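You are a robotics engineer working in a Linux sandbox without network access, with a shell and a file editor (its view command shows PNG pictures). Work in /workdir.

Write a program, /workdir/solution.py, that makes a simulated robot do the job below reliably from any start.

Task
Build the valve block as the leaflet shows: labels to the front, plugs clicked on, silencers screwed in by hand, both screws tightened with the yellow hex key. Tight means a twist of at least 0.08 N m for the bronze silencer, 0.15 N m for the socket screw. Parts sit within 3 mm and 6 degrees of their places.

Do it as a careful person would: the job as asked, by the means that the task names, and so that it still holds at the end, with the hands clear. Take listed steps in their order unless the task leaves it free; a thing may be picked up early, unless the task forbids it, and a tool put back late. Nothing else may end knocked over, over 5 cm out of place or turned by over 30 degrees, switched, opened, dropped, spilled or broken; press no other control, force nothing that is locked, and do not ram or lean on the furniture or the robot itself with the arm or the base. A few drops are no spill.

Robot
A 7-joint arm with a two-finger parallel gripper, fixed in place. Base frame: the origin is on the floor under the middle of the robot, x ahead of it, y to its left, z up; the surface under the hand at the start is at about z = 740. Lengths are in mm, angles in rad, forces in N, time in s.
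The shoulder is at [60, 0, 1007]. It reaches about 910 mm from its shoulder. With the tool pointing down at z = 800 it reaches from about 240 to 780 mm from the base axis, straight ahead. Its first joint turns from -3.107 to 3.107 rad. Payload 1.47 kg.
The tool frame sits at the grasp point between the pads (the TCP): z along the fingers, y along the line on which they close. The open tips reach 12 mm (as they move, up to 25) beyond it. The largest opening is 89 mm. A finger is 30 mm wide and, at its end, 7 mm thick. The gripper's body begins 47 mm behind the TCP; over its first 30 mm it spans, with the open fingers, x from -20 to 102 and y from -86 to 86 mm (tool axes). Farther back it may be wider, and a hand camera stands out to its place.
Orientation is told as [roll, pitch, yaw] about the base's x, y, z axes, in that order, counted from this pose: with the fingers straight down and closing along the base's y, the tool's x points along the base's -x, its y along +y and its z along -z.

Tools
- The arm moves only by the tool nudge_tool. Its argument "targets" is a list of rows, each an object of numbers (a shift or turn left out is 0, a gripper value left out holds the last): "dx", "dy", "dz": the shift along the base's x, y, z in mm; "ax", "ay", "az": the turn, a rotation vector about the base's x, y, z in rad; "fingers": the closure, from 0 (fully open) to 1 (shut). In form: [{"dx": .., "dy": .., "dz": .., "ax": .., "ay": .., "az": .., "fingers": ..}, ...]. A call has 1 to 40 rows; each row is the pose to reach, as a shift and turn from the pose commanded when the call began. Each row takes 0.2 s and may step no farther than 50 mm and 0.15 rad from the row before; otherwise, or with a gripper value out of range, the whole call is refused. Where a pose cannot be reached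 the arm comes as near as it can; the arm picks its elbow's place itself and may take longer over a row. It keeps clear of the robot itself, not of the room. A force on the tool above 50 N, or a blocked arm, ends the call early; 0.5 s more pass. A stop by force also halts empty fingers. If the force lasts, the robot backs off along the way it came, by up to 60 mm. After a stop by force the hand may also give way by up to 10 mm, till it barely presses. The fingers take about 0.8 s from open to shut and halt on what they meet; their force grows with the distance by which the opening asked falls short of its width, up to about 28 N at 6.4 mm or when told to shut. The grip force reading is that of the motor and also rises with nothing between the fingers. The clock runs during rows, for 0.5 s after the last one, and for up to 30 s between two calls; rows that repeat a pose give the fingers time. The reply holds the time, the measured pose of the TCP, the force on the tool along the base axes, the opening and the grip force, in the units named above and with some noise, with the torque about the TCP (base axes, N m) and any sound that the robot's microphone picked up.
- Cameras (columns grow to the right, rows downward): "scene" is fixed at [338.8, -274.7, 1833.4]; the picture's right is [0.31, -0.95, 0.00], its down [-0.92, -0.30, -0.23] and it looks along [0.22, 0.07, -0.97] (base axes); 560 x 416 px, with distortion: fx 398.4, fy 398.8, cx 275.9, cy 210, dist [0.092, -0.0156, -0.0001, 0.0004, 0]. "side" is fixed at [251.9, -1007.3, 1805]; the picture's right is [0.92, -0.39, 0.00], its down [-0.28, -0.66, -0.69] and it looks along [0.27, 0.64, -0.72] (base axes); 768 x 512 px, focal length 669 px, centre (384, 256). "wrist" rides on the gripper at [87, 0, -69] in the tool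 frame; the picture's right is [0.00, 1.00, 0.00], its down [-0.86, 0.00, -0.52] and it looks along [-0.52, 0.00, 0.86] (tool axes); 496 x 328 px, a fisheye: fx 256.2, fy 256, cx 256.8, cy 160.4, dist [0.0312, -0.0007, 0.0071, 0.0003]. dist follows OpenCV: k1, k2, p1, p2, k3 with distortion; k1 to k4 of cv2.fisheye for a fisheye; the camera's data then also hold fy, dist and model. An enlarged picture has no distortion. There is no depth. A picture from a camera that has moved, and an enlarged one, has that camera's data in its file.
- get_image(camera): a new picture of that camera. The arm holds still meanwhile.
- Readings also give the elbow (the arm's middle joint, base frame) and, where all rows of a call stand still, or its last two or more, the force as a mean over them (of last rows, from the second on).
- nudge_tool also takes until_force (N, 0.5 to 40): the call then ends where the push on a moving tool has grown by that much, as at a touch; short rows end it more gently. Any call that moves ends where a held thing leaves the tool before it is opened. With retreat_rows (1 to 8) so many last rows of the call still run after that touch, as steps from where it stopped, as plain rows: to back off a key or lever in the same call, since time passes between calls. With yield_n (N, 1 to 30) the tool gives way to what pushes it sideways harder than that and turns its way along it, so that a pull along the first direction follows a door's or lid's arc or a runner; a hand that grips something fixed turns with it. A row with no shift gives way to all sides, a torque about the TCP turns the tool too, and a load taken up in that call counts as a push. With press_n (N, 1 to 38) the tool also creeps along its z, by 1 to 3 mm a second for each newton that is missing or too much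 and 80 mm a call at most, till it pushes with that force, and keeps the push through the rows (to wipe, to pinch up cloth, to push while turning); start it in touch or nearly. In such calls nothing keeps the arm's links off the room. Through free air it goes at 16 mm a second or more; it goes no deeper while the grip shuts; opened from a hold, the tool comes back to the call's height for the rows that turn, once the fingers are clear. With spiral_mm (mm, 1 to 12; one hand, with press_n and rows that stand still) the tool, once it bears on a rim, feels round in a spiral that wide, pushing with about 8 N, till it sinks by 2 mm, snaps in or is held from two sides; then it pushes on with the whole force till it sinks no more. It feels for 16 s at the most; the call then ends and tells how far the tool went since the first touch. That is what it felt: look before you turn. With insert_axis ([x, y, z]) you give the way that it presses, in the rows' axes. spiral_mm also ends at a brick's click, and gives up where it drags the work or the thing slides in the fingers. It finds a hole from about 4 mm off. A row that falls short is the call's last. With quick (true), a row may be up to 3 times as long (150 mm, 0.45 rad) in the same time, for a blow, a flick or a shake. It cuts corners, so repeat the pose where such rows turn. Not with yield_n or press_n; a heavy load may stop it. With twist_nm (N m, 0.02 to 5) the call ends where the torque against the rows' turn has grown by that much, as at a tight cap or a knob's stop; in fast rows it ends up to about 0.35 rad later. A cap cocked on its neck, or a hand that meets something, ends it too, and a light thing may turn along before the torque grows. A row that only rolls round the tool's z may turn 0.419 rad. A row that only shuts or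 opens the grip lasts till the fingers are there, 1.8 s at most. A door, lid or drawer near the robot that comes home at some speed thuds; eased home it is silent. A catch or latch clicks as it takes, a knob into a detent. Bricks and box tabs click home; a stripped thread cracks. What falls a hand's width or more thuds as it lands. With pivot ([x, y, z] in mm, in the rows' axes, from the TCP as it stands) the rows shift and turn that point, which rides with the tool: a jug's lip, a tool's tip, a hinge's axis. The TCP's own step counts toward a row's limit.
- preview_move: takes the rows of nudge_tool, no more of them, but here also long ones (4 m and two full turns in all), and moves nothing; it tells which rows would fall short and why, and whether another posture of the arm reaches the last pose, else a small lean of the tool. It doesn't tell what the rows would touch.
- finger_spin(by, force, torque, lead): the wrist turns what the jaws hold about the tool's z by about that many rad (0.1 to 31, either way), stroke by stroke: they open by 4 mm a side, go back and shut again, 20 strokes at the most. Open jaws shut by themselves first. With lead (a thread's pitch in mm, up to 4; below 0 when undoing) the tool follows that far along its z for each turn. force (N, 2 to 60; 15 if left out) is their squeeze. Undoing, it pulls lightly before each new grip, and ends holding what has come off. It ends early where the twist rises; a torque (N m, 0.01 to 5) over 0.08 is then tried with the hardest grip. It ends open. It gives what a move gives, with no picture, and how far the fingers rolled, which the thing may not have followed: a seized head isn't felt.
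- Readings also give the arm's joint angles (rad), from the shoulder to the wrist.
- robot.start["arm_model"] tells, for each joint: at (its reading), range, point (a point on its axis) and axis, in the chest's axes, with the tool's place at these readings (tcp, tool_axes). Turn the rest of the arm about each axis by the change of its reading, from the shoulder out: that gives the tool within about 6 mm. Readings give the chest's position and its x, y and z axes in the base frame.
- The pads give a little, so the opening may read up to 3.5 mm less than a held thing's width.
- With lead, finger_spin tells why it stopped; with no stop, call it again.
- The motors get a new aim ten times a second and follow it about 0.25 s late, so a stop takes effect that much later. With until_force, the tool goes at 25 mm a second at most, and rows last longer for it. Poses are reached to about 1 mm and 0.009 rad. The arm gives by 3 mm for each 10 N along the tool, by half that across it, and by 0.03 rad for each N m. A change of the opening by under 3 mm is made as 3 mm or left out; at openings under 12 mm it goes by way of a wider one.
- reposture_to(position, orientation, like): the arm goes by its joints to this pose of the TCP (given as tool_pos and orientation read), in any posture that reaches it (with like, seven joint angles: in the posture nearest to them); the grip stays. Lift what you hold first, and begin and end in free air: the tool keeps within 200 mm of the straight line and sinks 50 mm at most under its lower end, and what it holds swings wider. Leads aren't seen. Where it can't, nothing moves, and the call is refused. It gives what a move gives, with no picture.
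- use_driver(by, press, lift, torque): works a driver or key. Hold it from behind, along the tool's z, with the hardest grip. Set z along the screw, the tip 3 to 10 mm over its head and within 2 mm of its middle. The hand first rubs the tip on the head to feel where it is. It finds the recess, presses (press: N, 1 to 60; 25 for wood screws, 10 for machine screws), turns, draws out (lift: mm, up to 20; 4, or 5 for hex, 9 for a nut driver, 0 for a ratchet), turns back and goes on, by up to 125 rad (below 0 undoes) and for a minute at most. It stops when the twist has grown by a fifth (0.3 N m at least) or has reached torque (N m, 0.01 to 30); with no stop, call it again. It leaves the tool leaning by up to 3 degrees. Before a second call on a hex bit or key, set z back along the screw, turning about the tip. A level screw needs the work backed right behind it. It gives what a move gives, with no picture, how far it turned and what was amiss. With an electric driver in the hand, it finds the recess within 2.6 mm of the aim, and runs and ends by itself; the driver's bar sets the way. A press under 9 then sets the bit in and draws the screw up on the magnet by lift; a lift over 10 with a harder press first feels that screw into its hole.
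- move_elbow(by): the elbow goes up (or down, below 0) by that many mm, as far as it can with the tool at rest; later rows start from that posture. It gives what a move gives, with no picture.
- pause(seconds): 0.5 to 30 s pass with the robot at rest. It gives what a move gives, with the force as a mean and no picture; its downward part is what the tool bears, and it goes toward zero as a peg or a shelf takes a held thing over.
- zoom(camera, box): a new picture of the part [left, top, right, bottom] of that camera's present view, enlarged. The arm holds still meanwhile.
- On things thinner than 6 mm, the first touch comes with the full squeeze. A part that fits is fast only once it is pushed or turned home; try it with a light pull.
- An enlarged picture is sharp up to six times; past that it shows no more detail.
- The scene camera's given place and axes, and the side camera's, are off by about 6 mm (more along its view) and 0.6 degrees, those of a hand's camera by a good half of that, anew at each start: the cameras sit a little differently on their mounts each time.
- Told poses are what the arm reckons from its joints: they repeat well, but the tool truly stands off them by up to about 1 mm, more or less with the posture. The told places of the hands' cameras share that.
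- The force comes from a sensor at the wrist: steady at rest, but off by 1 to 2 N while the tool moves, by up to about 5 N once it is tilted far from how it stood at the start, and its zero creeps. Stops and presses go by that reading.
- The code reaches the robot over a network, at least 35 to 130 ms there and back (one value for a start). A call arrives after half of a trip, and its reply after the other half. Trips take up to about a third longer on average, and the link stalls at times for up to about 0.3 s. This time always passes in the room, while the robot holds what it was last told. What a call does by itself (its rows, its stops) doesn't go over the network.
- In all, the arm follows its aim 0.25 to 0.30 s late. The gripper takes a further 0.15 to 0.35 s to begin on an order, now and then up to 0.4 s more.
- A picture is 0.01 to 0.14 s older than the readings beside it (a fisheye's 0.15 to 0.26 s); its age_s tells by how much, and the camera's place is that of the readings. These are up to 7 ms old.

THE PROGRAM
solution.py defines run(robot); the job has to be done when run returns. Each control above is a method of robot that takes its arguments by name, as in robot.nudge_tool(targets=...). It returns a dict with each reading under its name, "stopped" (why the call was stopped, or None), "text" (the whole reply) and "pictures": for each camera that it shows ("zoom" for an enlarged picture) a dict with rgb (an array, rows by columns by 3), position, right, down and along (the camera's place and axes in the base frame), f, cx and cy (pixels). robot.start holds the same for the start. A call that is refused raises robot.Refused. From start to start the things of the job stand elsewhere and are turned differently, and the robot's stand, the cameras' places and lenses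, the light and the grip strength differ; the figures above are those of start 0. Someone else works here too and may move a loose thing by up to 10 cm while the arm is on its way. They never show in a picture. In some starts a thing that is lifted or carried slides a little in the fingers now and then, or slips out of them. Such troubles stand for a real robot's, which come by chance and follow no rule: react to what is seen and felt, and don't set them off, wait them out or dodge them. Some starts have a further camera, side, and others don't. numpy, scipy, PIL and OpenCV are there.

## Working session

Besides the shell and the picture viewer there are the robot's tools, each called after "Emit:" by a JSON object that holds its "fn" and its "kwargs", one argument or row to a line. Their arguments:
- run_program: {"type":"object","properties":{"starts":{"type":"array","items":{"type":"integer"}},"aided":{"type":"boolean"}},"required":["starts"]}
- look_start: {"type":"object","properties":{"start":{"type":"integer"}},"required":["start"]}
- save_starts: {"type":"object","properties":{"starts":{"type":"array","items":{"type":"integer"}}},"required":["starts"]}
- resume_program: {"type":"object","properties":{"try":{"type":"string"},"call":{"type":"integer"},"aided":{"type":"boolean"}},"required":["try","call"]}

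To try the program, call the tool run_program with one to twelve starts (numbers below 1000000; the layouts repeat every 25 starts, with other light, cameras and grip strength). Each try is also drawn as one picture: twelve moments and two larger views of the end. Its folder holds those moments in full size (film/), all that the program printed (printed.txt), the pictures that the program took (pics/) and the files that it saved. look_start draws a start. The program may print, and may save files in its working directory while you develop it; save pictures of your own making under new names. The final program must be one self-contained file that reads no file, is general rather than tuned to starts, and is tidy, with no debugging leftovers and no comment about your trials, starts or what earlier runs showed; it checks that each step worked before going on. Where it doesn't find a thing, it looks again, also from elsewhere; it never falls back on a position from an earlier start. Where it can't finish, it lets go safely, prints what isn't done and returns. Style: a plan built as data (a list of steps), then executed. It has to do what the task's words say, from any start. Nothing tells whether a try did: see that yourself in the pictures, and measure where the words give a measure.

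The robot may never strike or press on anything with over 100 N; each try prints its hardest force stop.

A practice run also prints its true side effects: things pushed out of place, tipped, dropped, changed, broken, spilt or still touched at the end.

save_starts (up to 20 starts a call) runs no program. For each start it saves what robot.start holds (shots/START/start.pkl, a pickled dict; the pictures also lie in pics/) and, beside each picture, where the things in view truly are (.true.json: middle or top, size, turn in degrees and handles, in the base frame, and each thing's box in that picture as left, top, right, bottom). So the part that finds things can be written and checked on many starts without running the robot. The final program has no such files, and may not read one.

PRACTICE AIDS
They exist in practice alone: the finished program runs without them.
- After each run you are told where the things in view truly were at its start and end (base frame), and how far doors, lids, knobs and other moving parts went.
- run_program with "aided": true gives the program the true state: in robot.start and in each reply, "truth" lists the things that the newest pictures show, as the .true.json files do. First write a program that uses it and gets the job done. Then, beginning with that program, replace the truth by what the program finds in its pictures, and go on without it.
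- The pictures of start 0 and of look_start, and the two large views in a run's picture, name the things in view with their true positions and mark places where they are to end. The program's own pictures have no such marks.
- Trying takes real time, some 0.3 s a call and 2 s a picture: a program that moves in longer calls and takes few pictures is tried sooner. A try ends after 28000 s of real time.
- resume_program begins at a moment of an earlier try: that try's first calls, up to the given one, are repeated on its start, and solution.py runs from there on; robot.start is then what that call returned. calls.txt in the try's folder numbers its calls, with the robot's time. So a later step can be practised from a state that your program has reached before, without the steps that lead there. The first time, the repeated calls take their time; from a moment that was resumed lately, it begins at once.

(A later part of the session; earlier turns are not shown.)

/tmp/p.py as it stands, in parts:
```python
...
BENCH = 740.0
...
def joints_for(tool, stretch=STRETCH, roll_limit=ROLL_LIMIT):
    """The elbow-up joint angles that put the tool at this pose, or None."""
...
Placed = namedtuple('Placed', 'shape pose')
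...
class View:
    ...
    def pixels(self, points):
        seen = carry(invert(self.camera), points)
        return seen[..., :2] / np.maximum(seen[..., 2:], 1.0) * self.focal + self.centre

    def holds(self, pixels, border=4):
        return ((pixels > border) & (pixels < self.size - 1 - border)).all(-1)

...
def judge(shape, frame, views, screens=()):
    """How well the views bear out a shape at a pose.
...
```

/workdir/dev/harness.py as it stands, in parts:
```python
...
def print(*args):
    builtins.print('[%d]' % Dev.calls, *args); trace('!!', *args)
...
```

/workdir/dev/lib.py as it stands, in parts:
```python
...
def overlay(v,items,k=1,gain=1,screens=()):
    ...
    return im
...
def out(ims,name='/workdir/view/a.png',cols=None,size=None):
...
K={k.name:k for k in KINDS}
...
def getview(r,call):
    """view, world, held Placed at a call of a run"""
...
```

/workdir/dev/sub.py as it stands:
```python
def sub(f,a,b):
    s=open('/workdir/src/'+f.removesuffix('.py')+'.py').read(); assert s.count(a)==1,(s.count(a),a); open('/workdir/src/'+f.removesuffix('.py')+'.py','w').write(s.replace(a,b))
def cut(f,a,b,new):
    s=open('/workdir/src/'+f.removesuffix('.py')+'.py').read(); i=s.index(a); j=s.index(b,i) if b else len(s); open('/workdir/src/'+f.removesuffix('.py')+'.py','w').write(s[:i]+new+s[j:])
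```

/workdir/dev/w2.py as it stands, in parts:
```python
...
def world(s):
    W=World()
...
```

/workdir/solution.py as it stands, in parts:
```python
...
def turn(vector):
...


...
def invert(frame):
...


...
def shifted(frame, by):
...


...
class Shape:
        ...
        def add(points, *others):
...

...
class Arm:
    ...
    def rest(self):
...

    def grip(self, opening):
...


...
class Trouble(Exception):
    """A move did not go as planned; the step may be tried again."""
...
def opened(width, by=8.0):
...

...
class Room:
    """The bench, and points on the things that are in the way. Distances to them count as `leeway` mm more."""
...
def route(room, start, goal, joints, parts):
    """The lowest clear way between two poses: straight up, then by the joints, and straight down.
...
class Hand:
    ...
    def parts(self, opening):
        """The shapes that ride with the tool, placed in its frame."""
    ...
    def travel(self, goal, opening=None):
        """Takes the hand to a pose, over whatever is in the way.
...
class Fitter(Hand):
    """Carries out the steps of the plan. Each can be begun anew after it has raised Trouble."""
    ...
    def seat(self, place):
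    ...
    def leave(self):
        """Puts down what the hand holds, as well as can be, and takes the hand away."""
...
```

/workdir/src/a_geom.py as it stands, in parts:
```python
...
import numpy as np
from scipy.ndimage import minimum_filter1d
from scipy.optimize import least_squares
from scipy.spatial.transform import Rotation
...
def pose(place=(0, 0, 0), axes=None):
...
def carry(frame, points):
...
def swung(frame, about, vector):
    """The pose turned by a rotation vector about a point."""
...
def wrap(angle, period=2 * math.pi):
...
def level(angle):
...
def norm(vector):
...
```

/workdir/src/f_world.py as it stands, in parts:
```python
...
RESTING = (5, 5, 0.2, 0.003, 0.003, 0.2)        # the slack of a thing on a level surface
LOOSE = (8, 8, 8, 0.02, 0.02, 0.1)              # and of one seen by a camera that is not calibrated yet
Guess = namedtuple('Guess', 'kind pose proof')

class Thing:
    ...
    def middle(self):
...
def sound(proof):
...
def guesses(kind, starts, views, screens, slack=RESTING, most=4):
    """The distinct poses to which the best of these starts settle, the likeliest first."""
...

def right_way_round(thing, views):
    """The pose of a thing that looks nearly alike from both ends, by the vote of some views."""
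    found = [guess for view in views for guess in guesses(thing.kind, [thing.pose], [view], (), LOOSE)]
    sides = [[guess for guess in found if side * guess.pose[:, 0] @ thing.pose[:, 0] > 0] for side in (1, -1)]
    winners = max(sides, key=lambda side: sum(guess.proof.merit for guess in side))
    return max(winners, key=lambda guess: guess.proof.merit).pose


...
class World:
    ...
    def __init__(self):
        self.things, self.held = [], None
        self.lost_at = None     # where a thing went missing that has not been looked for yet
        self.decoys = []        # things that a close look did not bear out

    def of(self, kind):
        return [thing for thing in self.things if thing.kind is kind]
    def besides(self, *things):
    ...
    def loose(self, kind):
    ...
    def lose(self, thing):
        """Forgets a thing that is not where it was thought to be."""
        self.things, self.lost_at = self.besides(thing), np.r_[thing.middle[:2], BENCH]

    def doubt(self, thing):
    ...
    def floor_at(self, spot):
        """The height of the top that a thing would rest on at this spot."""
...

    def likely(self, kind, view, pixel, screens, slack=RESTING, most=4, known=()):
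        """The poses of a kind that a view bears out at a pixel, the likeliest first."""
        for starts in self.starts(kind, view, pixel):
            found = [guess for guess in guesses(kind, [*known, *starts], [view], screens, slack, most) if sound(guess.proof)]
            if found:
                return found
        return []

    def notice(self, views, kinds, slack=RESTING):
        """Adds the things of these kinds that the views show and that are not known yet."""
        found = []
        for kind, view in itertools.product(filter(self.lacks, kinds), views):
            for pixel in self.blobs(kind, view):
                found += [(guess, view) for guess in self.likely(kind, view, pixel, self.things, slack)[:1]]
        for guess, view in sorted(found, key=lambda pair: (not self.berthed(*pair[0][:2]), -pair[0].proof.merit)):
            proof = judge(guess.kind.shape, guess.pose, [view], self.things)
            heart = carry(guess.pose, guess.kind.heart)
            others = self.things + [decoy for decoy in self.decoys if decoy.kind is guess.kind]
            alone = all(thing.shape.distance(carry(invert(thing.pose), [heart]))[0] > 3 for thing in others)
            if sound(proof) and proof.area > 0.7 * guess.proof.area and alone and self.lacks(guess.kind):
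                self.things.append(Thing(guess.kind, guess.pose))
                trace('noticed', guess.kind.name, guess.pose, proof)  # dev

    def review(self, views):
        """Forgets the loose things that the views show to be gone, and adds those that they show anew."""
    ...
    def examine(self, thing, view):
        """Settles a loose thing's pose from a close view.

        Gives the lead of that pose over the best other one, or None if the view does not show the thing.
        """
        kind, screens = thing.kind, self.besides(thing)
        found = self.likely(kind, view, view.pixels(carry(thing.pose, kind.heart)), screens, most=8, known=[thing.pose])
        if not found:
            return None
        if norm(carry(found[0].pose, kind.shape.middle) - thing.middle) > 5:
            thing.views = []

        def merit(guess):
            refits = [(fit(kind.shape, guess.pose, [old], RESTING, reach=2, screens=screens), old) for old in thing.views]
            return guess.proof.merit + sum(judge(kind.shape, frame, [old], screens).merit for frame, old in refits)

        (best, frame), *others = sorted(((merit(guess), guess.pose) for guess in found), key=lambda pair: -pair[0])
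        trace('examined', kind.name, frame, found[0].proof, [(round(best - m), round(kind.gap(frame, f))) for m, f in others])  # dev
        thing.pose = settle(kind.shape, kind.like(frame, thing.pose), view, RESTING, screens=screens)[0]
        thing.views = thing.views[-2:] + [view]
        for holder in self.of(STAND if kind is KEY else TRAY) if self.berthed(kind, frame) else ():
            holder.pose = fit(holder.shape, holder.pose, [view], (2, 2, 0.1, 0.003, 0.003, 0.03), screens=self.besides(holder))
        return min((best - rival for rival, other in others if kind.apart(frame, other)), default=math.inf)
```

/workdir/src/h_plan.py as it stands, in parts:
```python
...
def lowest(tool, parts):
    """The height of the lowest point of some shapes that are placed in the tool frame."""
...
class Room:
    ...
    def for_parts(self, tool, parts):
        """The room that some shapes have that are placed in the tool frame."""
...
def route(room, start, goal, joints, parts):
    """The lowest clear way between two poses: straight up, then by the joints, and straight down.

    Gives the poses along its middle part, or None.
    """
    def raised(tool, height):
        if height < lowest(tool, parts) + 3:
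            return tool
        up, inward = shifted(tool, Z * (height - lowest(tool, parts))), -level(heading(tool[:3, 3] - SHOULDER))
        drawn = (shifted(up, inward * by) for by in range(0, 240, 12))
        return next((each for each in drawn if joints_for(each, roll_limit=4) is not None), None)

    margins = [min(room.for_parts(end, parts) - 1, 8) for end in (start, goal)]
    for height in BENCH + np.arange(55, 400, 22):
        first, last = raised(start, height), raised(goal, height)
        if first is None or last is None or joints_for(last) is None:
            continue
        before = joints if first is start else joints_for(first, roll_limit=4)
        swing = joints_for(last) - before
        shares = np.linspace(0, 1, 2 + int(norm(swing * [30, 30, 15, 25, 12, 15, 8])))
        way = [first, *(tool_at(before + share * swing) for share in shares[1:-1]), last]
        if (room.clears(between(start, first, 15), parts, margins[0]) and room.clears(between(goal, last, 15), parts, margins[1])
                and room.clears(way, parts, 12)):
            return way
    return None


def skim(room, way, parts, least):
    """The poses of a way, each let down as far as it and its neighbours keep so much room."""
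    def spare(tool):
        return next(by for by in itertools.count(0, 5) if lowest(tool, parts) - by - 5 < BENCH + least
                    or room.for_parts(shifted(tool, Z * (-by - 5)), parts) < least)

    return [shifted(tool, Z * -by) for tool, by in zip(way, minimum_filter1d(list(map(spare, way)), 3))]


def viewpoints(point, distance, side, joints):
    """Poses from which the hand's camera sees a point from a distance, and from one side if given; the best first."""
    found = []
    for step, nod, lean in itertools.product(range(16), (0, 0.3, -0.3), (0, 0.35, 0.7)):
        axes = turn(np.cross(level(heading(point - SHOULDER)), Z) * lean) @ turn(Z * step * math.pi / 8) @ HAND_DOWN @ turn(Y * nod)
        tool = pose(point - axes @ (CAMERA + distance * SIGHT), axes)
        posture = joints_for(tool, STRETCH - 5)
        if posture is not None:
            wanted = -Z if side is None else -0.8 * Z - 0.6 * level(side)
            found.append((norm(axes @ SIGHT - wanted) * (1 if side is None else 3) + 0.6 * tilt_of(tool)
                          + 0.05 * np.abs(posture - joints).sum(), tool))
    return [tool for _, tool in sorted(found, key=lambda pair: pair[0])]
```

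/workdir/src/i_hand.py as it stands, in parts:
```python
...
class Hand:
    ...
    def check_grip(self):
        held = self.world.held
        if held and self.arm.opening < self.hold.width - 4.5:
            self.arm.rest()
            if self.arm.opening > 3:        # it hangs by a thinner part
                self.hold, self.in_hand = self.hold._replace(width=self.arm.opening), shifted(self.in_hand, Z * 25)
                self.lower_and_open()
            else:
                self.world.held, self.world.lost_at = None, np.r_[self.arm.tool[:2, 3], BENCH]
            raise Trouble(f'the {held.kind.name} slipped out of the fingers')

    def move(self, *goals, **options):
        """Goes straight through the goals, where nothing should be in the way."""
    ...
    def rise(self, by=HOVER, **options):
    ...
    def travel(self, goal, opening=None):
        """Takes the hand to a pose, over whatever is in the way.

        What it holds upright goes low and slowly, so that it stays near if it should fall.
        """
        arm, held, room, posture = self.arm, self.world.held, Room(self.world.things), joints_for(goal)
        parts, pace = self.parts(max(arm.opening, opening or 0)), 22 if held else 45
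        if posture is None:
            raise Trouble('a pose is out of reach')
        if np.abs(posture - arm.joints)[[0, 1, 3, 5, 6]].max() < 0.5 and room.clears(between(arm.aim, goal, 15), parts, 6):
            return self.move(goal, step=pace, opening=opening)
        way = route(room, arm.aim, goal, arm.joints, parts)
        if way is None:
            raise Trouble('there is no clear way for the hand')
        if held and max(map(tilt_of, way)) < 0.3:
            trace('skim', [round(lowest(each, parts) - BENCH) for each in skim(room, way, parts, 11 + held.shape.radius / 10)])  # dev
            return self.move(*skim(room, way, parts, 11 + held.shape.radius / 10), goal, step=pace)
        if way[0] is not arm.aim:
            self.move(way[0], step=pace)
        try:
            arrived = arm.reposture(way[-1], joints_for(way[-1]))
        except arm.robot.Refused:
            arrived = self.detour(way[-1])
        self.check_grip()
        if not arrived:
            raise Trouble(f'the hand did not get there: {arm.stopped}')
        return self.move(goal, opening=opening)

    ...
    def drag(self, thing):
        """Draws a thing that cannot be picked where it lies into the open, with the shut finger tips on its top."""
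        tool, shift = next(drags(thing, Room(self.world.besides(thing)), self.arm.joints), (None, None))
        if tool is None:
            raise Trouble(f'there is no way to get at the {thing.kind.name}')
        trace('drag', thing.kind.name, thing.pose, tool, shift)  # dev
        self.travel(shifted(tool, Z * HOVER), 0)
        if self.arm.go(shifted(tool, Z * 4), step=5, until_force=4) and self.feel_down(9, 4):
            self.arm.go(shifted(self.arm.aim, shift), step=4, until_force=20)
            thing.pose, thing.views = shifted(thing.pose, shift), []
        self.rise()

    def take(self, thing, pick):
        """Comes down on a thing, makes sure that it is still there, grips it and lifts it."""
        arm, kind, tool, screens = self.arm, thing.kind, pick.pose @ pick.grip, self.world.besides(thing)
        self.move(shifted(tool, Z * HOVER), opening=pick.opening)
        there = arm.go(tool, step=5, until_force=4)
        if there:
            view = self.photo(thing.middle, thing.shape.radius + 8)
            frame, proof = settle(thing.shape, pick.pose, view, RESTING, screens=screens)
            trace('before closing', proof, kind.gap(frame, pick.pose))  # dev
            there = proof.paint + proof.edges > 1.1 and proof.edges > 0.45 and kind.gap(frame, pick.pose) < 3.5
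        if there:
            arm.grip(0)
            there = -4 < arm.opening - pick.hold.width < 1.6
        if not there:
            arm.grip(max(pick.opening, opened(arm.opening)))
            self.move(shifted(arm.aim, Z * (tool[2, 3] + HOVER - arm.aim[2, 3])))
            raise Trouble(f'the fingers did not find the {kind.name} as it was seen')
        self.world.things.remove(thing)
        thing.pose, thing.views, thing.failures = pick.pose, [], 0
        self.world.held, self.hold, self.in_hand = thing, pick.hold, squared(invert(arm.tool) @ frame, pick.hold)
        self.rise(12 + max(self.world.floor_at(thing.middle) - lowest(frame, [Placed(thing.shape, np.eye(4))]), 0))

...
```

```bash
cd /workdir; python3 - <<'E'
exec(open('dev/sub.py').read())
sub('a_geom','from scipy.ndimage import minimum_filter1d\n','')
cut('h_plan','def skim(','def viewpoints(','')
sub('h_plan','''    margins = [min(room.for_parts(end, parts) - 1, 8) for end in (start, goal)]
''','''    margins, usual = [min(room.for_parts(end, parts) - 1, 8) for end in (start, goal)], joints_for(start, math.inf, 4)
''')
sub('h_plan','''        before = joints if first is start else joints_for(first, roll_limit=4)
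''','''        before = joints + (0 if usual is None else wrap(joints_for(first, math.inf, 4) - usual))    # the elbow may have strayed
''')
cut('i_hand','        What it holds upright goes low','        """\n        arm, held','        What it holds upright goes slowly, so that it stays near if it should fall.\n')
cut('i_hand',"            trace('skim'","        if way[0] is not","            return self.move(*way, goal, step=pace)\n")
sub('i_hand','self.rise(12 + max(self.world.floor_at(thing.middle) - lowest(frame, [Placed(thing.shape, np.eye(4))]), 0))','self.rise()')
sub('f_world','''Guess = namedtuple''','''FREE = (4, 4, 8, 0.25, 0.25, 0.25)              # and of one that leans on another
LEANS = [lean * level(math.tau * step / count) for lean, count in ((0.25, 6), (0.55, 10)) for step in range(count)]
Guess = namedtuple''')
sub('f_world','''def right_way_round(''','''def leaning(kind, flat, view, screens):
    """The poses of a thing that leans on another that a view bears out well, given the best guesses of it lying flat."""
    starts = [swung(guess.pose, carry(guess.pose, kind.heart), lean) for guess in flat if guess.proof.paint > 0.6 for lean in LEANS]
    found = guesses(kind, starts, [view], screens, FREE, 8)
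    found = guesses(kind, [guess.pose for guess in found[:3]], [view], screens, FREE)
    return [guess._replace(proof=guess.proof._replace(merit=guess.proof.merit - 15)) for guess in found if guess.proof.edges > 0.7]


def right_way_round(''')
cut('f_world','    def likely(','    def notice(','''    def likely(self, kind, view, pixel, screens, slack=RESTING, known=()):
        """The poses of a kind that a view bears out at a pixel, the likeliest first. Of a known thing more is asked."""
        found = []
        for starts in self.starts(kind, view, pixel):
            found += guesses(kind, [*known, *starts], [view], screens, slack, 8 if known else 4)
            found.sort(key=lambda guess: -guess.proof.merit)
            if any(sound(guess.proof) and guess.proof.edges > 0.7 * bool(known) for guess in found):
                break
        else:
            found += leaning(kind, found[:4], view, screens) if self.upset else []
        return sorted((guess for guess in found if sound(guess.proof)), key=lambda guess: -guess.proof.merit)

''')
sub('f_world','screens, most=8, known=[thing.pose])','screens, known=[thing.pose])')
sub('f_world','''        self.decoys = []        # things that a close look did not bear out
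''','''        self.decoys = []        # things that a close look did not bear out
        self.upset = False      # a thing has fallen or gone missing, and may lean on another
''')
sub('f_world','''        self.things, self.lost_at = self.besides(thing), np.r_[thing.middle[:2], BENCH]
''','''        self.things, self.lost_at, self.upset = self.besides(thing), np.r_[thing.middle[:2], BENCH], True
''')
sub('i_hand','''                self.world.held, self.world.lost_at = None, np.r_[self.arm.tool[:2, 3], BENCH]
''','''                held.pose, self.world.held = self.held_pose, None
                self.world.lose(held)
''')
E
python3 dev/build.py; cat > dev/t2.py <<'E'
exec(open('/workdir/dev/lib.py').read())
def trace(*a): print(*[np.round(x[:3,3],1) if isinstance(x,np.ndarray) else x for x in a])
r=sys.argv[1]; kind=K[sys.argv[2]]; ims=[]
for c in map(int,sys.argv[3:]):
    v,W,held=getview(r,c); W.upset=True; t0=time.time()
    T=[t for t in W.loose(kind) if v.holds(v.pixels(t.middle))]
    if T:
        t=min(T,key=lambda t:norm(v.pixels(t.middle)-v.size/2)); lead=W.examine(t,v)
    else:
        W.review([v]); T=W.loose(kind); t=T and T[-1]; lead=None
    if t: print(c,'lead',lead,'z',t.pose[2,:3].round(2),t.middle.round(1),judge(t.shape,t.pose,[v],W.besides(t)),'%.1fs'%(time.time()-t0))
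    ims.append(overlay(v,[(t.shape,t.pose)] if t else [],1,min(2.5,150/np.percentile(v.rgb,70)),W.besides(t)))
out(ims,cols=min(4,len(ims)))
E
python3 dev/t2.py 033_start105 screw 461 463 465 491
```

```text
2117 lines
noticed screw [ 545.6 -416.1  766.1] Proof(area=np.float64(169.4393920741407), shown=np.float64(0.9999999999999998), paint=np.float64(0.8757482323375438), edges=np.float32(0.49315068), merit=np.float64(12.73330941204128))
461 lead None z [-0.  0.  1.] [ 545.6 -416.1  761.6] Proof(area=np.float64(169.4393920741407), shown=np.float64(0.9999999999999998), paint=np.float64(0.8757482323375438), edges=np.float32(0.49315068), merit=np.float64(12.73330941204128)) 0.9s
examined screw [ 548.5 -414.9  772.5] Proof(area=np.float64(234.71382048094358), shown=np.float64(1.0000000000000002), paint=np.float64(0.927523206665033), edges=np.float32(0.9411937), merit=np.float64(87.76163890641891)) [(54, 19), (71, 18), (71, 18)]
463 lead 54.325683058224584 z [-0.21 -0.52  0.83] [ 550.9 -413.9  768.8] Proof(area=np.float64(234.26563248664152), shown=np.float64(1.0000000000000002), paint=np.float64(0.9275008382085373), edges=np.float32(0.95094377), merit=np.float64(103.89400532336124)) 1.1s
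examined screw [ 548.2 -415.4  773.3] Proof(area=np.float64(240.54503313994064), shown=np.float64(1.0000000000000002), paint=np.float64(0.905625510102245), edges=np.float32(0.9289209), merit=np.float64(86.49122991522624)) [(51, 19), (69, 17), (73, 17), (74, 17), (74, 17)]
465 lead 51.41693436745097 z [-0.21 -0.52  0.83] [ 550.5 -414.4  769.5] Proof(area=np.float64(240.21276813243304), shown=np.float64(0.9999999999999999), paint=np.float64(0.9058034508479578), edges=np.float32(0.9246799), merit=np.float64(101.1850115159732)) 1.2s
examined screw [ 548.1 -416.2  771.1] Proof(area=np.float64(222.12194967067552), shown=np.float64(1.0), paint=np.float64(0.9781473189002472), edges=np.float32(0.9542037), merit=np.float64(84.85016288393695)) [(74, 16)]
491 lead 73.60511333917358 z [-0.54 -0.18  0.82] [ 550.5 -415.2  767.4] Proof(area=np.float64(221.95949505837524), shown=np.float64(1.0000000000000002), paint=np.float64(0.9813219529432139), edges=np.float32(0.9550145), merit=np.float64(100.56191673806963)) 1.1s
```

View /workdir/view/a.png

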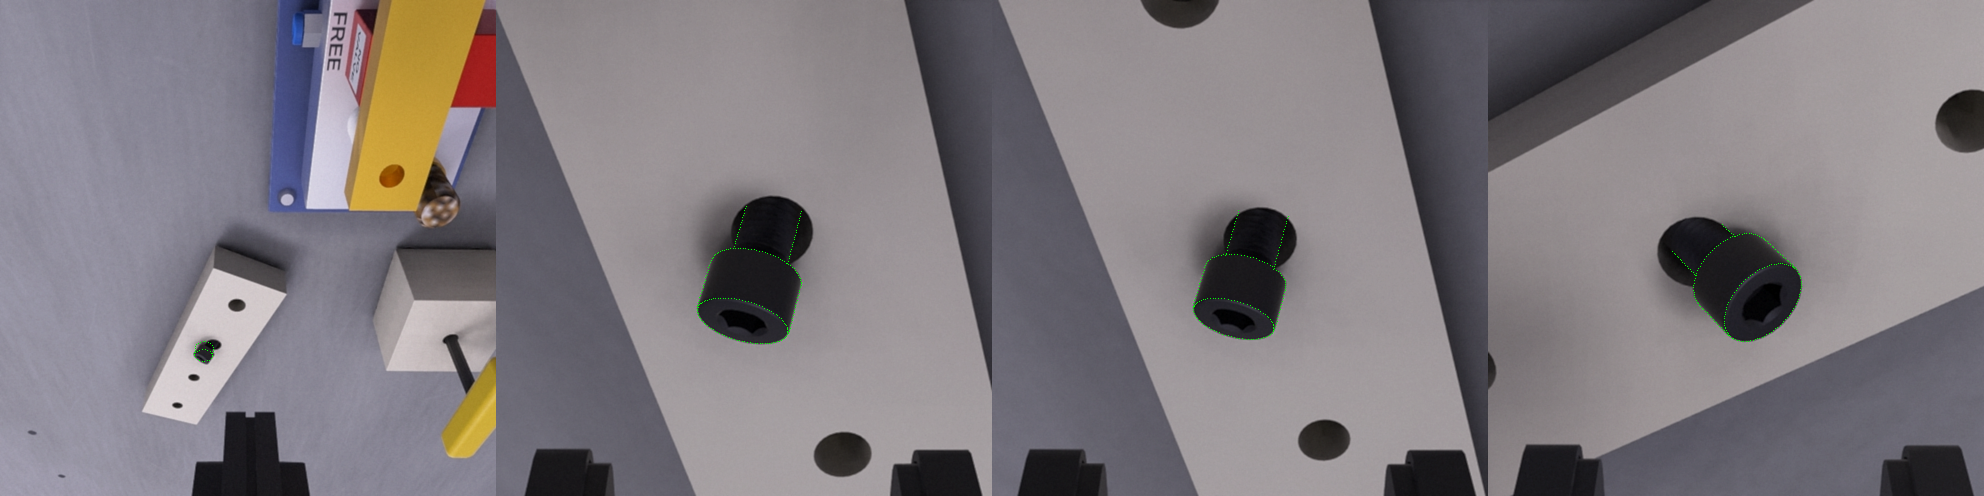

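```bash
cd /workdir; python3 - <<'E'
exec(open('dev/sub.py').read())
sub('h_plan','''    margins, usual = [min(room.for_parts(end, parts) - 1, 8) for end in (start, goal)], joints_for(start, math.inf, 4)
''','''    def usual(tool):
        posture = joints_for(tool, math.inf, 4)
        return joints if posture is None else posture

    margins = [min(room.for_parts(end, parts) - 1, 8) for end in (start, goal)]
''')
sub('h_plan','''        before = joints + (0 if usual is None else wrap(joints_for(first, math.inf, 4) - usual))    # the elbow may have strayed
''','''        before = joints + wrap(usual(first) - usual(start))     # the elbow may have strayed from its usual place
''')
E
cat > dev/x3.py <<'E'

import random
DROPS=('silencer','screw','valve','blanking block','plug','clamp bar'); _approach=Fitter.approach; _dropped=set(); _rnd=random.Random()
def approach(self, base, seat, way):
    held=self.world.held; key=(held.kind.name, *seat[:2,3].round(-1))
    if held.kind.name in DROPS and key not in _dropped and base.fixed:
        _dropped.add(key); _rnd.seed(int(seat[0,3]*100+seat[1,3]*7))
        goal=shifted(seat,Z*way.hover)@invert(self.in_hand); share=_rnd.uniform(0,1)**0.6
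        path=route(Room(self.world.things),self.arm.aim,goal,self.arm.joints,self.parts(self.arm.opening+8))
        at=path[int(share*(len(path)-1))]; at=pose(at[:3,3]+(_rnd.uniform(-8,8),_rnd.uniform(-8,8),4),turn(level(_rnd.uniform(0,7))*0.08)@at[:3,:3])
        self.travel(at); held.pose=self.held_pose
        self.world.held=None; self.arm.grip(opened(self.hold.width)); self.arm.rest(); self.world.lose(held)
        raise Trouble('DROPPED on purpose at %s share %.1f'%(held.middle.round(),share))
    return _approach(self,base,seat,way)
Fitter.approach=approach
ATTEMPTS=6; _carry=carry_out
def carry_out(fitter, step):
    try:
        if not _carry(fitter, step): print('FAILED',step.words); fitter.leave()
    except Exception: print('CRASH',step.words); trace(traceback.format_exc()); fitter.leave()
    return True
E
python3 dev/build.py skip=2,4,10,12,14,17 last=19 exp=dev/x3.py; tail -c 2600 solution.py | head -30
```

```text
2142 lines
pening': 0, 'stopped': None, 'tool_pos': [0, 0, 0], 'orientation': [0, 0, 0], 'wrist_force': [0] * 3, 'moment': [0] * 3, 'joint angles': [0] * 7})
    f = Fitter(robot); f.__dict__.update(s['rest']); f.arm.__dict__.update(s['arm']); f.eye.mount, f.eye.cast = s['mount'], s['cast']
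    f.world.things = [th(d) for d in s['things']]; f.world.held = s['held'] and th(s['held'])
    f.hold = f.world.held and HOLDS[f.world.held.kind][s['hold']]; Dev.calls = s['calls']
    return f
def run(robot):
    robot = Counted(robot); first = 0
    if RESUME:
        first = RESUME[1]; fitter = _restore(robot, pickle.load(open('/workdir/runs/%s/state%02d.pkl' % RESUME, 'rb')))
    else: fitter = Fitter(robot)
    Dev.fitter = fitter
    try:
        for number, step in list(enumerate(PLAN))[first:LAST]:
            pickle.dump(_state(fitter), open('state%02d.pkl' % number, 'wb')); trace('==== step', number, step.words, 'cpu %.0f' % time.process_time())
            if number in SKIP: continue
            if not carry_out(fitter, step):
                fitter.leave(); print('Not done from step', number, step.words); return
        pickle.dump(_state(fitter), open('state%02d.pkl' % (number + 1), 'wb')); print('done')
    except Exception:
        trace(traceback.format_exc()); raise

import random
DROPS=('silencer','screw','valve','blanking block','plug','clamp bar'); _approach=Fitter.approach; _dropped=set(); _rnd=random.Random()
def approach(self, base, seat, way):
    held=self.world.held; key=(held.kind.name, *seat[:2,3].round(-1))
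    if held.kind.name in DROPS and key not in _dropped and base.fixed:
        _dropped.add(key); _rnd.seed(int(seat[0,3]*100+seat[1,3]*7))
        goal=shifted(seat,Z*way.hover)@invert(self.in_hand); share=_rnd.uniform(0,1)**0.6
        path=route(Room(self.world.things),self.arm.aim,goal,self.arm.joints,self.parts(self.arm.opening+8))
        at=path[int(share*(len(path)-1))]; at=pose(at[:3,3]+(_rnd.uniform(-8,8),_rnd.uniform(-8,8),4),turn(level(_rnd.uniform(0,7))*0.08)@at[:3,:3])
```

Emit:
{"fn": "run_program", "kwargs": {
  "starts": [123,124,137,138]
}}

```text
start 123: the program ran to its end; ended at 2054 s after 862 calls; force stops 0; side effects: none; picture: runs/034_start123/film.png
truly, at the start (base frame, mm): air valve middle [787.0, 107.0, 760.0], turned -129.0 degrees; air valve middle [717.0, 138.0, 760.0], turned -107.0 degrees; air valve middle [655.0, 7.0, 760.0], turned -83.0 degrees; blanking block middle [565.0, 297.0, 757.0], turned -45.0 degrees; clamp bar middle [410.0, -188.0, 747.0], turned -164.0 degrees; indicator plug middle [598.0, 133.0, 753.0], turned -79.0 degrees; indicator plug middle [598.0, 74.0, 753.0], turned -85.0 degrees; indicator plug middle [504.0, -2.0, 753.0], turned -115.0 degrees; bronze silencer middle [449.0, -337.0, 778.0], turned -69.0 degrees; socket screw middle [479.0, -415.0, 761.0], turned -69.0 degrees; bronze silencer middle [464.0, -376.0, 778.0], turned -69.0 degrees; socket screw middle [495.0, -454.0, 761.0], turned -69.0 degrees
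truly, at the end (base frame, mm): air valve middle [574.0, -141.0, 766.0], turned -164.0 degrees; air valve middle [604.0, 84.0, 751.0], turned 53.0 degrees; air valve middle [641.0, -184.0, 797.0], turned -90.0 degrees; blanking block middle [640.0, -228.0, 793.0], turned -90.0 degrees; clamp bar middle [558.0, -175.0, 750.0], turned 106.0 degrees; indicator plug middle [655.0, -206.0, 813.0], turned 90.0 degrees; indicator plug middle [656.0, -97.0, 786.0], turned -80.0 degrees; indicator plug middle [626.0, 104.0, 751.0], turned 153.0 degrees; bronze silencer middle [658.0, -78.0, 792.0], turned -119.0 degrees; socket screw middle [480.0, -417.0, 761.0], turned -65.0 degrees; bronze silencer middle [658.0, -282.0, 792.0], turned -180.0 degrees; socket screw middle [495.0, -456.0, 761.0], turned -56.0 degrees
[37] start the left silencer in its port: DROPPED on purpose at [ 573. -218.  865.] share 0.5
[74] start the right silencer in its port: the silencer slipped out of the fingers
[104] start the right silencer in its port: DROPPED on purpose at [ 593. -224.  862.] share 0.7
[173] put a valve on station 1: DROPPED on purpose at [649. -39. 863.] share 0.4
[207] put a valve on station 2: the fingers did not find the valve as it was seen
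[232] put a valve on station 2: DROPPED on purpose at [677. -65. 864.] share 0.7
[310] put a valve on station 3: DROPPED on purpose at [ 560. -127.  870.] share 0.4
[322] put a valve on station 3: the valve is not where it was
[334] put a valve on station 3: the valve is not where it was
[346] put a valve on station 3: the valve is not where it was
[358] put a valve on station 3: the valve is not where it was
[370] put a valve on station 3: the valve is not where it was
[370] FAILED put a valve on station 3
[394] put the blanking block on station 4: DROPPED on purpose at [671. -22. 860.] share 0.6
[461] put a plug on valve 1: DROPPED on purpose at [ 660. -110.  851.] share 0.9
[514] put a plug on valve 2: DROPPED on purpose at [645.  -7. 879.] share 0.5
[556] put a plug on valve 3: there is no way to get at the plug
[561] put a plug on valve 3: the plug is not where it was
[589] put a plug on valve 3: DROPPED on purpose at [ 661. -176.  880.] share 0.7
[622] put a plug on valve 3: the plug is not where it was
[649] put a plug on valve 3: the fingers did not find the plug as it was seen
[657] put a plug on valve 3: the fingers did not find the plug as it was seen
[657] FAILED put a plug on valve 3
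[670] lay the clamp bar on its posts: DROPPED on purpose at [ 548. -176.  883.] share 0.7
[720] lay the clamp bar on its posts: no sure way to pick the clamp bar was found
[726] lay the clamp bar on its posts: the fingers did not find the clamp bar as it was seen
[755] lay the clamp bar on its posts: no sure way to pick the clamp bar was found
[804] lay the clamp bar on its posts: no clamp bar is to be seen
[817] lay the clamp bar on its posts: the fingers did not find the clamp bar as it was seen
[817] FAILED lay the clamp bar on its posts
[827] CRASH start the left screw in its post
[848] CRASH start the right screw in its post
[861] done

start 124: the program ran to its end; ended at 2297 s after 1053 calls; force stops 0; side effects: none; picture: runs/034_start124/film.png
truly, at the start (base frame, mm): air valve middle [667.0, 389.0, 760.0], turned -18.0 degrees; air valve middle [655.0, 294.0, 760.0], turned -102.0 degrees; air valve middle [687.0, 210.0, 760.0], turned 3.0 degrees; blanking block middle [562.0, 503.0, 757.0], turned -169.0 degrees; clamp bar middle [435.0, 68.0, 747.0], turned -162.0 degrees; indicator plug middle [527.0, 369.0, 753.0], turned -55.0 degrees; indicator plug middle [536.0, 178.0, 753.0], turned -70.0 degrees; indicator plug middle [559.0, 241.0, 753.0], turned -76.0 degrees; bronze silencer middle [544.0, -144.0, 778.0], turned -90.0 degrees; socket screw middle [544.0, -228.0, 761.0], turned -90.0 degrees; bronze silencer middle [544.0, -186.0, 778.0], turned -90.0 degrees; socket screw middle [544.0, -270.0, 761.0], turned -90.0 degrees; parts holder middle [544.0, -207.0, 753.0], turned -90.0 degrees; t-handle hex key middle [758.0, -266.0, 801.0], turned -122.0 degrees; key holder middle [758.0, -266.0, 766.0], turned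 -122.0 degrees
truly, at the end (base frame, mm): air valve middle [640.0, 4.0, 796.0], turned -90.0 degrees; air valve middle [640.0, 68.0, 796.0], turned -90.0 degrees; air valve middle [640.0, 36.0, 796.0], turned -90.0 degrees; blanking block middle [640.0, -28.0, 793.0], turned -90.0 degrees; clamp bar middle [541.0, 35.0, 753.0], turned 111.0 degrees; indicator plug middle [654.0, 4.0, 823.0], turned -90.0 degrees; indicator plug middle [654.0, 36.0, 823.0], turned 90.0 degrees; indicator plug middle [654.0, 68.0, 823.0], turned -90.0 degrees; bronze silencer middle [658.0, -82.0, 792.0], turned 131.0 degrees; socket screw middle [543.0, -143.0, 766.0], turned -88.0 degrees; bronze silencer middle [658.0, 122.0, 792.0], turned -151.0 degrees; socket screw middle [544.0, -187.0, 766.0], turned -89.0 degrees; parts holder middle [544.0, -207.0, 753.0], turned -90.0 degrees; t-handle hex key middle [758.0, -266.0, 801.0], turned -122.0 degrees; leaflet middle [880.0, 74.0, 873.0], turned -87.0 degrees
[37] start the left silencer in its port: DROPPED on purpose at [653. 113. 863.] share 1.0
[97] start the right silencer in its port: DROPPED on purpose at [ 679. -151.  862.] share 0.3
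[150] put a valve on station 1: DROPPED on purpose at [679. 167. 865.] share 0.3
[187] put a valve on station 2: DROPPED on purpose at [658.  75. 866.] share 0.9
[319] put a valve on station 3: DROPPED on purpose at [587.  93. 869.] share 0.7
[378] put the blanking block on station 4: DROPPED on purpose at [665.  92. 863.] share 0.8
[472] put a plug on valve 1: DROPPED on purpose at [642.  78. 855.] share 0.9
[567] put a plug on valve 2: DROPPED on purpose at [537. 224. 882.] share 0.3
[605] put a plug on valve 3: DROPPED on purpose at [647.  60. 878.] share 0.9
[674] lay the clamp bar on its posts: DROPPED on purpose at [541.  62. 876.] share 0.6
[739] lay the clamp bar on its posts: no sure way to pick the clamp bar was found
[807] lay the clamp bar on its posts: no sure way to pick the clamp bar was found
[881] lay the clamp bar on its posts: no sure way to pick the clamp bar was found
[947] lay the clamp bar on its posts: no sure way to pick the clamp bar was found
[1011] lay the clamp bar on its posts: no sure way to pick the clamp bar was found
[1011] FAILED lay the clamp bar on its posts
[1021] CRASH start the left screw in its post
[1040] CRASH start the right screw in its post
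[1053] done

start 137: the program ran to its end; ended at 2265 s after 1252 calls; force stops 0; side effects: none; picture: runs/034_start137/film.png
truly, at the start (base frame, mm): air valve middle [698.0, 339.0, 760.0], turned -23.0 degrees; air valve middle [746.0, 254.0, 760.0], turned -84.0 degrees; air valve middle [742.0, 193.0, 760.0], turned -61.0 degrees; blanking block middle [590.0, 419.0, 757.0], turned 105.0 degrees; clamp bar middle [429.0, -239.0, 747.0], turned -100.0 degrees; indicator plug middle [551.0, 216.0, 753.0], turned -54.0 degrees; indicator plug middle [627.0, 245.0, 749.0], turned -74.0 degrees; indicator plug middle [545.0, 77.0, 753.0], turned -124.0 degrees; bronze silencer middle [602.0, -291.0, 778.0], turned -107.0 degrees; socket screw middle [578.0, -371.0, 761.0], turned -107.0 degrees; bronze silencer middle [590.0, -331.0, 778.0], turned -107.0 degrees; socket screw middle [566.0, -411.0, 761.0], turned -107.0 degrees; t-handle hex key middle [731.0, -215.0, 801.0], turned -58.0 degrees; parts holder middle [584.0, -351.0, 753.0], turned -107.0 degrees
truly, at the end (base frame, mm): air valve middle [640.0, 19.0, 796.0], turned -90.0 degrees; air valve middle [640.0, -14.0, 796.0], turned -90.0 degrees; air valve middle [812.0, 145.0, 771.0], turned -1.0 degrees; blanking block middle [640.0, -78.0, 793.0], turned -90.0 degrees; clamp bar middle [628.0, -29.0, 817.0], turned -90.0 degrees; indicator plug middle [654.0, 19.0, 823.0], turned -90.0 degrees; indicator plug middle [654.0, -14.0, 823.0], turned -90.0 degrees; indicator plug middle [501.0, -40.0, 753.0], turned -90.0 degrees; bronze silencer middle [658.0, -132.0, 792.0], turned 151.0 degrees; socket screw middle [628.0, -108.0, 825.0], turned -163.0 degrees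; bronze silencer middle [658.0, 72.0, 792.0], turned -155.0 degrees; socket screw middle [628.0, 48.0, 825.0], turned -116.0 degrees; t-handle hex key middle [731.0, -215.0, 801.0], turned -58.0 degrees; key holder middle [731.0, -215.0, 766.0], turned -58.0 degrees; parts holder middle [584.0, -351.0, 753.0], turned -107.0 degrees; leaflet middle [904.0, -20.0, 873.0], turned -91.0 degrees
[37] start the left silencer in its port: DROPPED on purpose at [673. -42. 840.] share 0.7
[103] start the right silencer in its port: DROPPED on purpose at [ 658. -142.  841.] share 0.9
[140] put a valve on station 1: DROPPED on purpose at [718. 106. 870.] share 0.5
[220] put a valve on station 2: the valve slipped out of the fingers
[280] put a valve on station 2: DROPPED on purpose at [677.  46. 867.] share 0.8
[409] put a valve on station 3: no valve is to be seen
[452] put a valve on station 3: no valve is to be seen
[495] put a valve on station 3: no valve is to be seen
[538] put a valve on station 3: no valve is to be seen
[581] put a valve on station 3: no valve is to be seen
[624] put a valve on station 3: no valve is to be seen
[624] FAILED put a valve on station 3
[642] put the blanking block on station 4: the blanking block slipped out of the fingers
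[656] put the blanking block on station 4: the blanking block slipped out of the fingers
[720] put a plug on valve 1: DROPPED on purpose at [646.  26. 855.] share 0.9
[804] put a plug on valve 2: DROPPED on purpose at [618. 138. 878.] share 0.3
[893] put a plug on valve 3: DROPPED on purpose at [665. 103. 878.] share 0.3
[963] put a plug on valve 3: the plug did not touch its seat
[970] put a plug on valve 3: the plug did not touch its seat
[989] put a plug on valve 3: the plug did not touch its seat
[996] put a plug on valve 3: the plug did not touch its seat
[1016] put a plug on valve 3: the plug did not touch its seat
[1016] FAILED put a plug on valve 3
[1035] lay the clamp bar on its posts: DROPPED on purpose at [623. -60. 877.] share 0.9
[1071] start the left screw in its post: DROPPED on purpose at [ 631. -242.  879.] share 0.3
[1087] start the left screw in its post: the screw slipped out of the fingers
[1114] start the left screw in its post: the fingers did not find the screw as it was seen
[1164] start the right screw in its post: the screw slipped out of the fingers
[1165] start the right screw in its post: the hand did not get there: stopped in row 2: the held thing left the tool; the commanded pose is now the measured one
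[1196] start the right screw in its post: DROPPED on purpose at [ 608. -127.  854.] share 0.9
[1251] done

start 138: the program ran to its end; ended at 2912 s after 1395 calls; force stops 0; side effects: none; picture: runs/034_start138/film.png
truly, at the start (base frame, mm): air valve middle [775.0, 364.0, 760.0], turned -78.0 degrees; air valve middle [792.0, 255.0, 760.0], turned -74.0 degrees; air valve middle [676.0, 204.0, 760.0], turned -103.0 degrees; blanking block middle [542.0, 445.0, 757.0], turned -39.0 degrees; clamp bar middle [412.0, 195.0, 747.0], turned 93.0 degrees; indicator plug middle [671.0, 345.0, 753.0], turned -53.0 degrees; indicator plug middle [639.0, 278.0, 749.0], turned 48.0 degrees; indicator plug middle [539.0, 117.0, 753.0], turned -90.0 degrees; bronze silencer middle [472.0, -114.0, 778.0], turned -68.0 degrees; socket screw middle [503.0, -192.0, 761.0], turned -68.0 degrees; bronze silencer middle [488.0, -153.0, 778.0], turned -68.0 degrees; socket screw middle [519.0, -231.0, 761.0], turned -68.0 degrees; parts holder middle [496.0, -172.0, 753.0], turned -68.0 degrees; t-handle hex key middle [696.0, -199.0, 801.0], turned -128.0 degrees
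truly, at the end (base frame, mm): air valve middle [640.0, 4.0, 796.0], turned -90.0 degrees; air valve middle [640.0, 36.0, 796.0], turned -90.0 degrees; air valve middle [640.0, 68.0, 796.0], turned -90.0 degrees; blanking block middle [640.0, -28.0, 793.0], turned -90.0 degrees; clamp bar middle [468.0, 43.0, 747.0], turned 113.0 degrees; indicator plug middle [654.0, 4.0, 823.0], turned -90.0 degrees; indicator plug middle [654.0, 36.0, 823.0], turned 90.0 degrees; indicator plug middle [654.0, 68.0, 823.0], turned 90.0 degrees; bronze silencer middle [658.0, -82.0, 792.0], turned -10.0 degrees; socket screw middle [471.0, -114.0, 766.0], turned -68.0 degrees; bronze silencer middle [658.0, 122.0, 792.0], turned 4.0 degrees; socket screw middle [487.0, -152.0, 766.0], turned -73.0 degrees; t-handle hex key middle [696.0, -199.0, 801.0], turned -129.0 degrees; parts holder middle [495.0, -173.0, 753.0], turned -68.0 degrees; key holder middle [696.0, -199.0, 766.0], turned -129.0 degrees; leaflet middle [903.0, -6.0, 873.0], turned -90.0 degrees
[37] start the left silencer in its port: DROPPED on purpose at [590.  -5. 873.] share 0.5
[106] start the right silencer in its port: DROPPED on purpose at [ 607. -244.  839.] share 0.3
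[133] start the right silencer in its port: the silencer slipped out of the fingers
[202] put a valve on station 1: DROPPED on purpose at [646.  75. 864.] share 1.0
[284] put a valve on station 2: DROPPED on purpose at [640. 229. 864.] share 0.4
[365] put a valve on station 3: DROPPED on purpose at [656.  79. 864.] share 0.8
[438] put the blanking block on station 4: the blanking block slipped out of the fingers
[458] put the blanking block on station 4: DROPPED on purpose at [655.  35. 861.] share 0.9
[540] put the blanking block on station 4: no sure way to pick the blanking block was found
[616] put the blanking block on station 4: no sure way to pick the blanking block was found
[738] put a plug on valve 1: DROPPED on purpose at [655. 132. 844.] share 0.7
[809] put a plug on valve 2: DROPPED on purpose at [657.  65. 879.] share 0.9
[869] put a plug on valve 3: DROPPED on purpose at [703. 134. 883.] share 0.6
[967] lay the clamp bar on its posts: DROPPED on purpose at [586.  88. 877.] share 0.8
[1055] lay the clamp bar on its posts: the clamp bar has slid in the fingers
[1061] lay the clamp bar on its posts: the clamp bar met something over its seat
[1173] lay the clamp bar on its posts: the clamp bar does not go into its seat
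[1248] lay the clamp bar on its posts: the clamp bar has slid in the fingers
[1346] lay the clamp bar on its posts: the clamp bar does not go into its seat
[1346] FAILED lay the clamp bar on its posts
[1362] CRASH start the left screw in its post
[1382] CRASH start the right screw in its post
[1395] done
```

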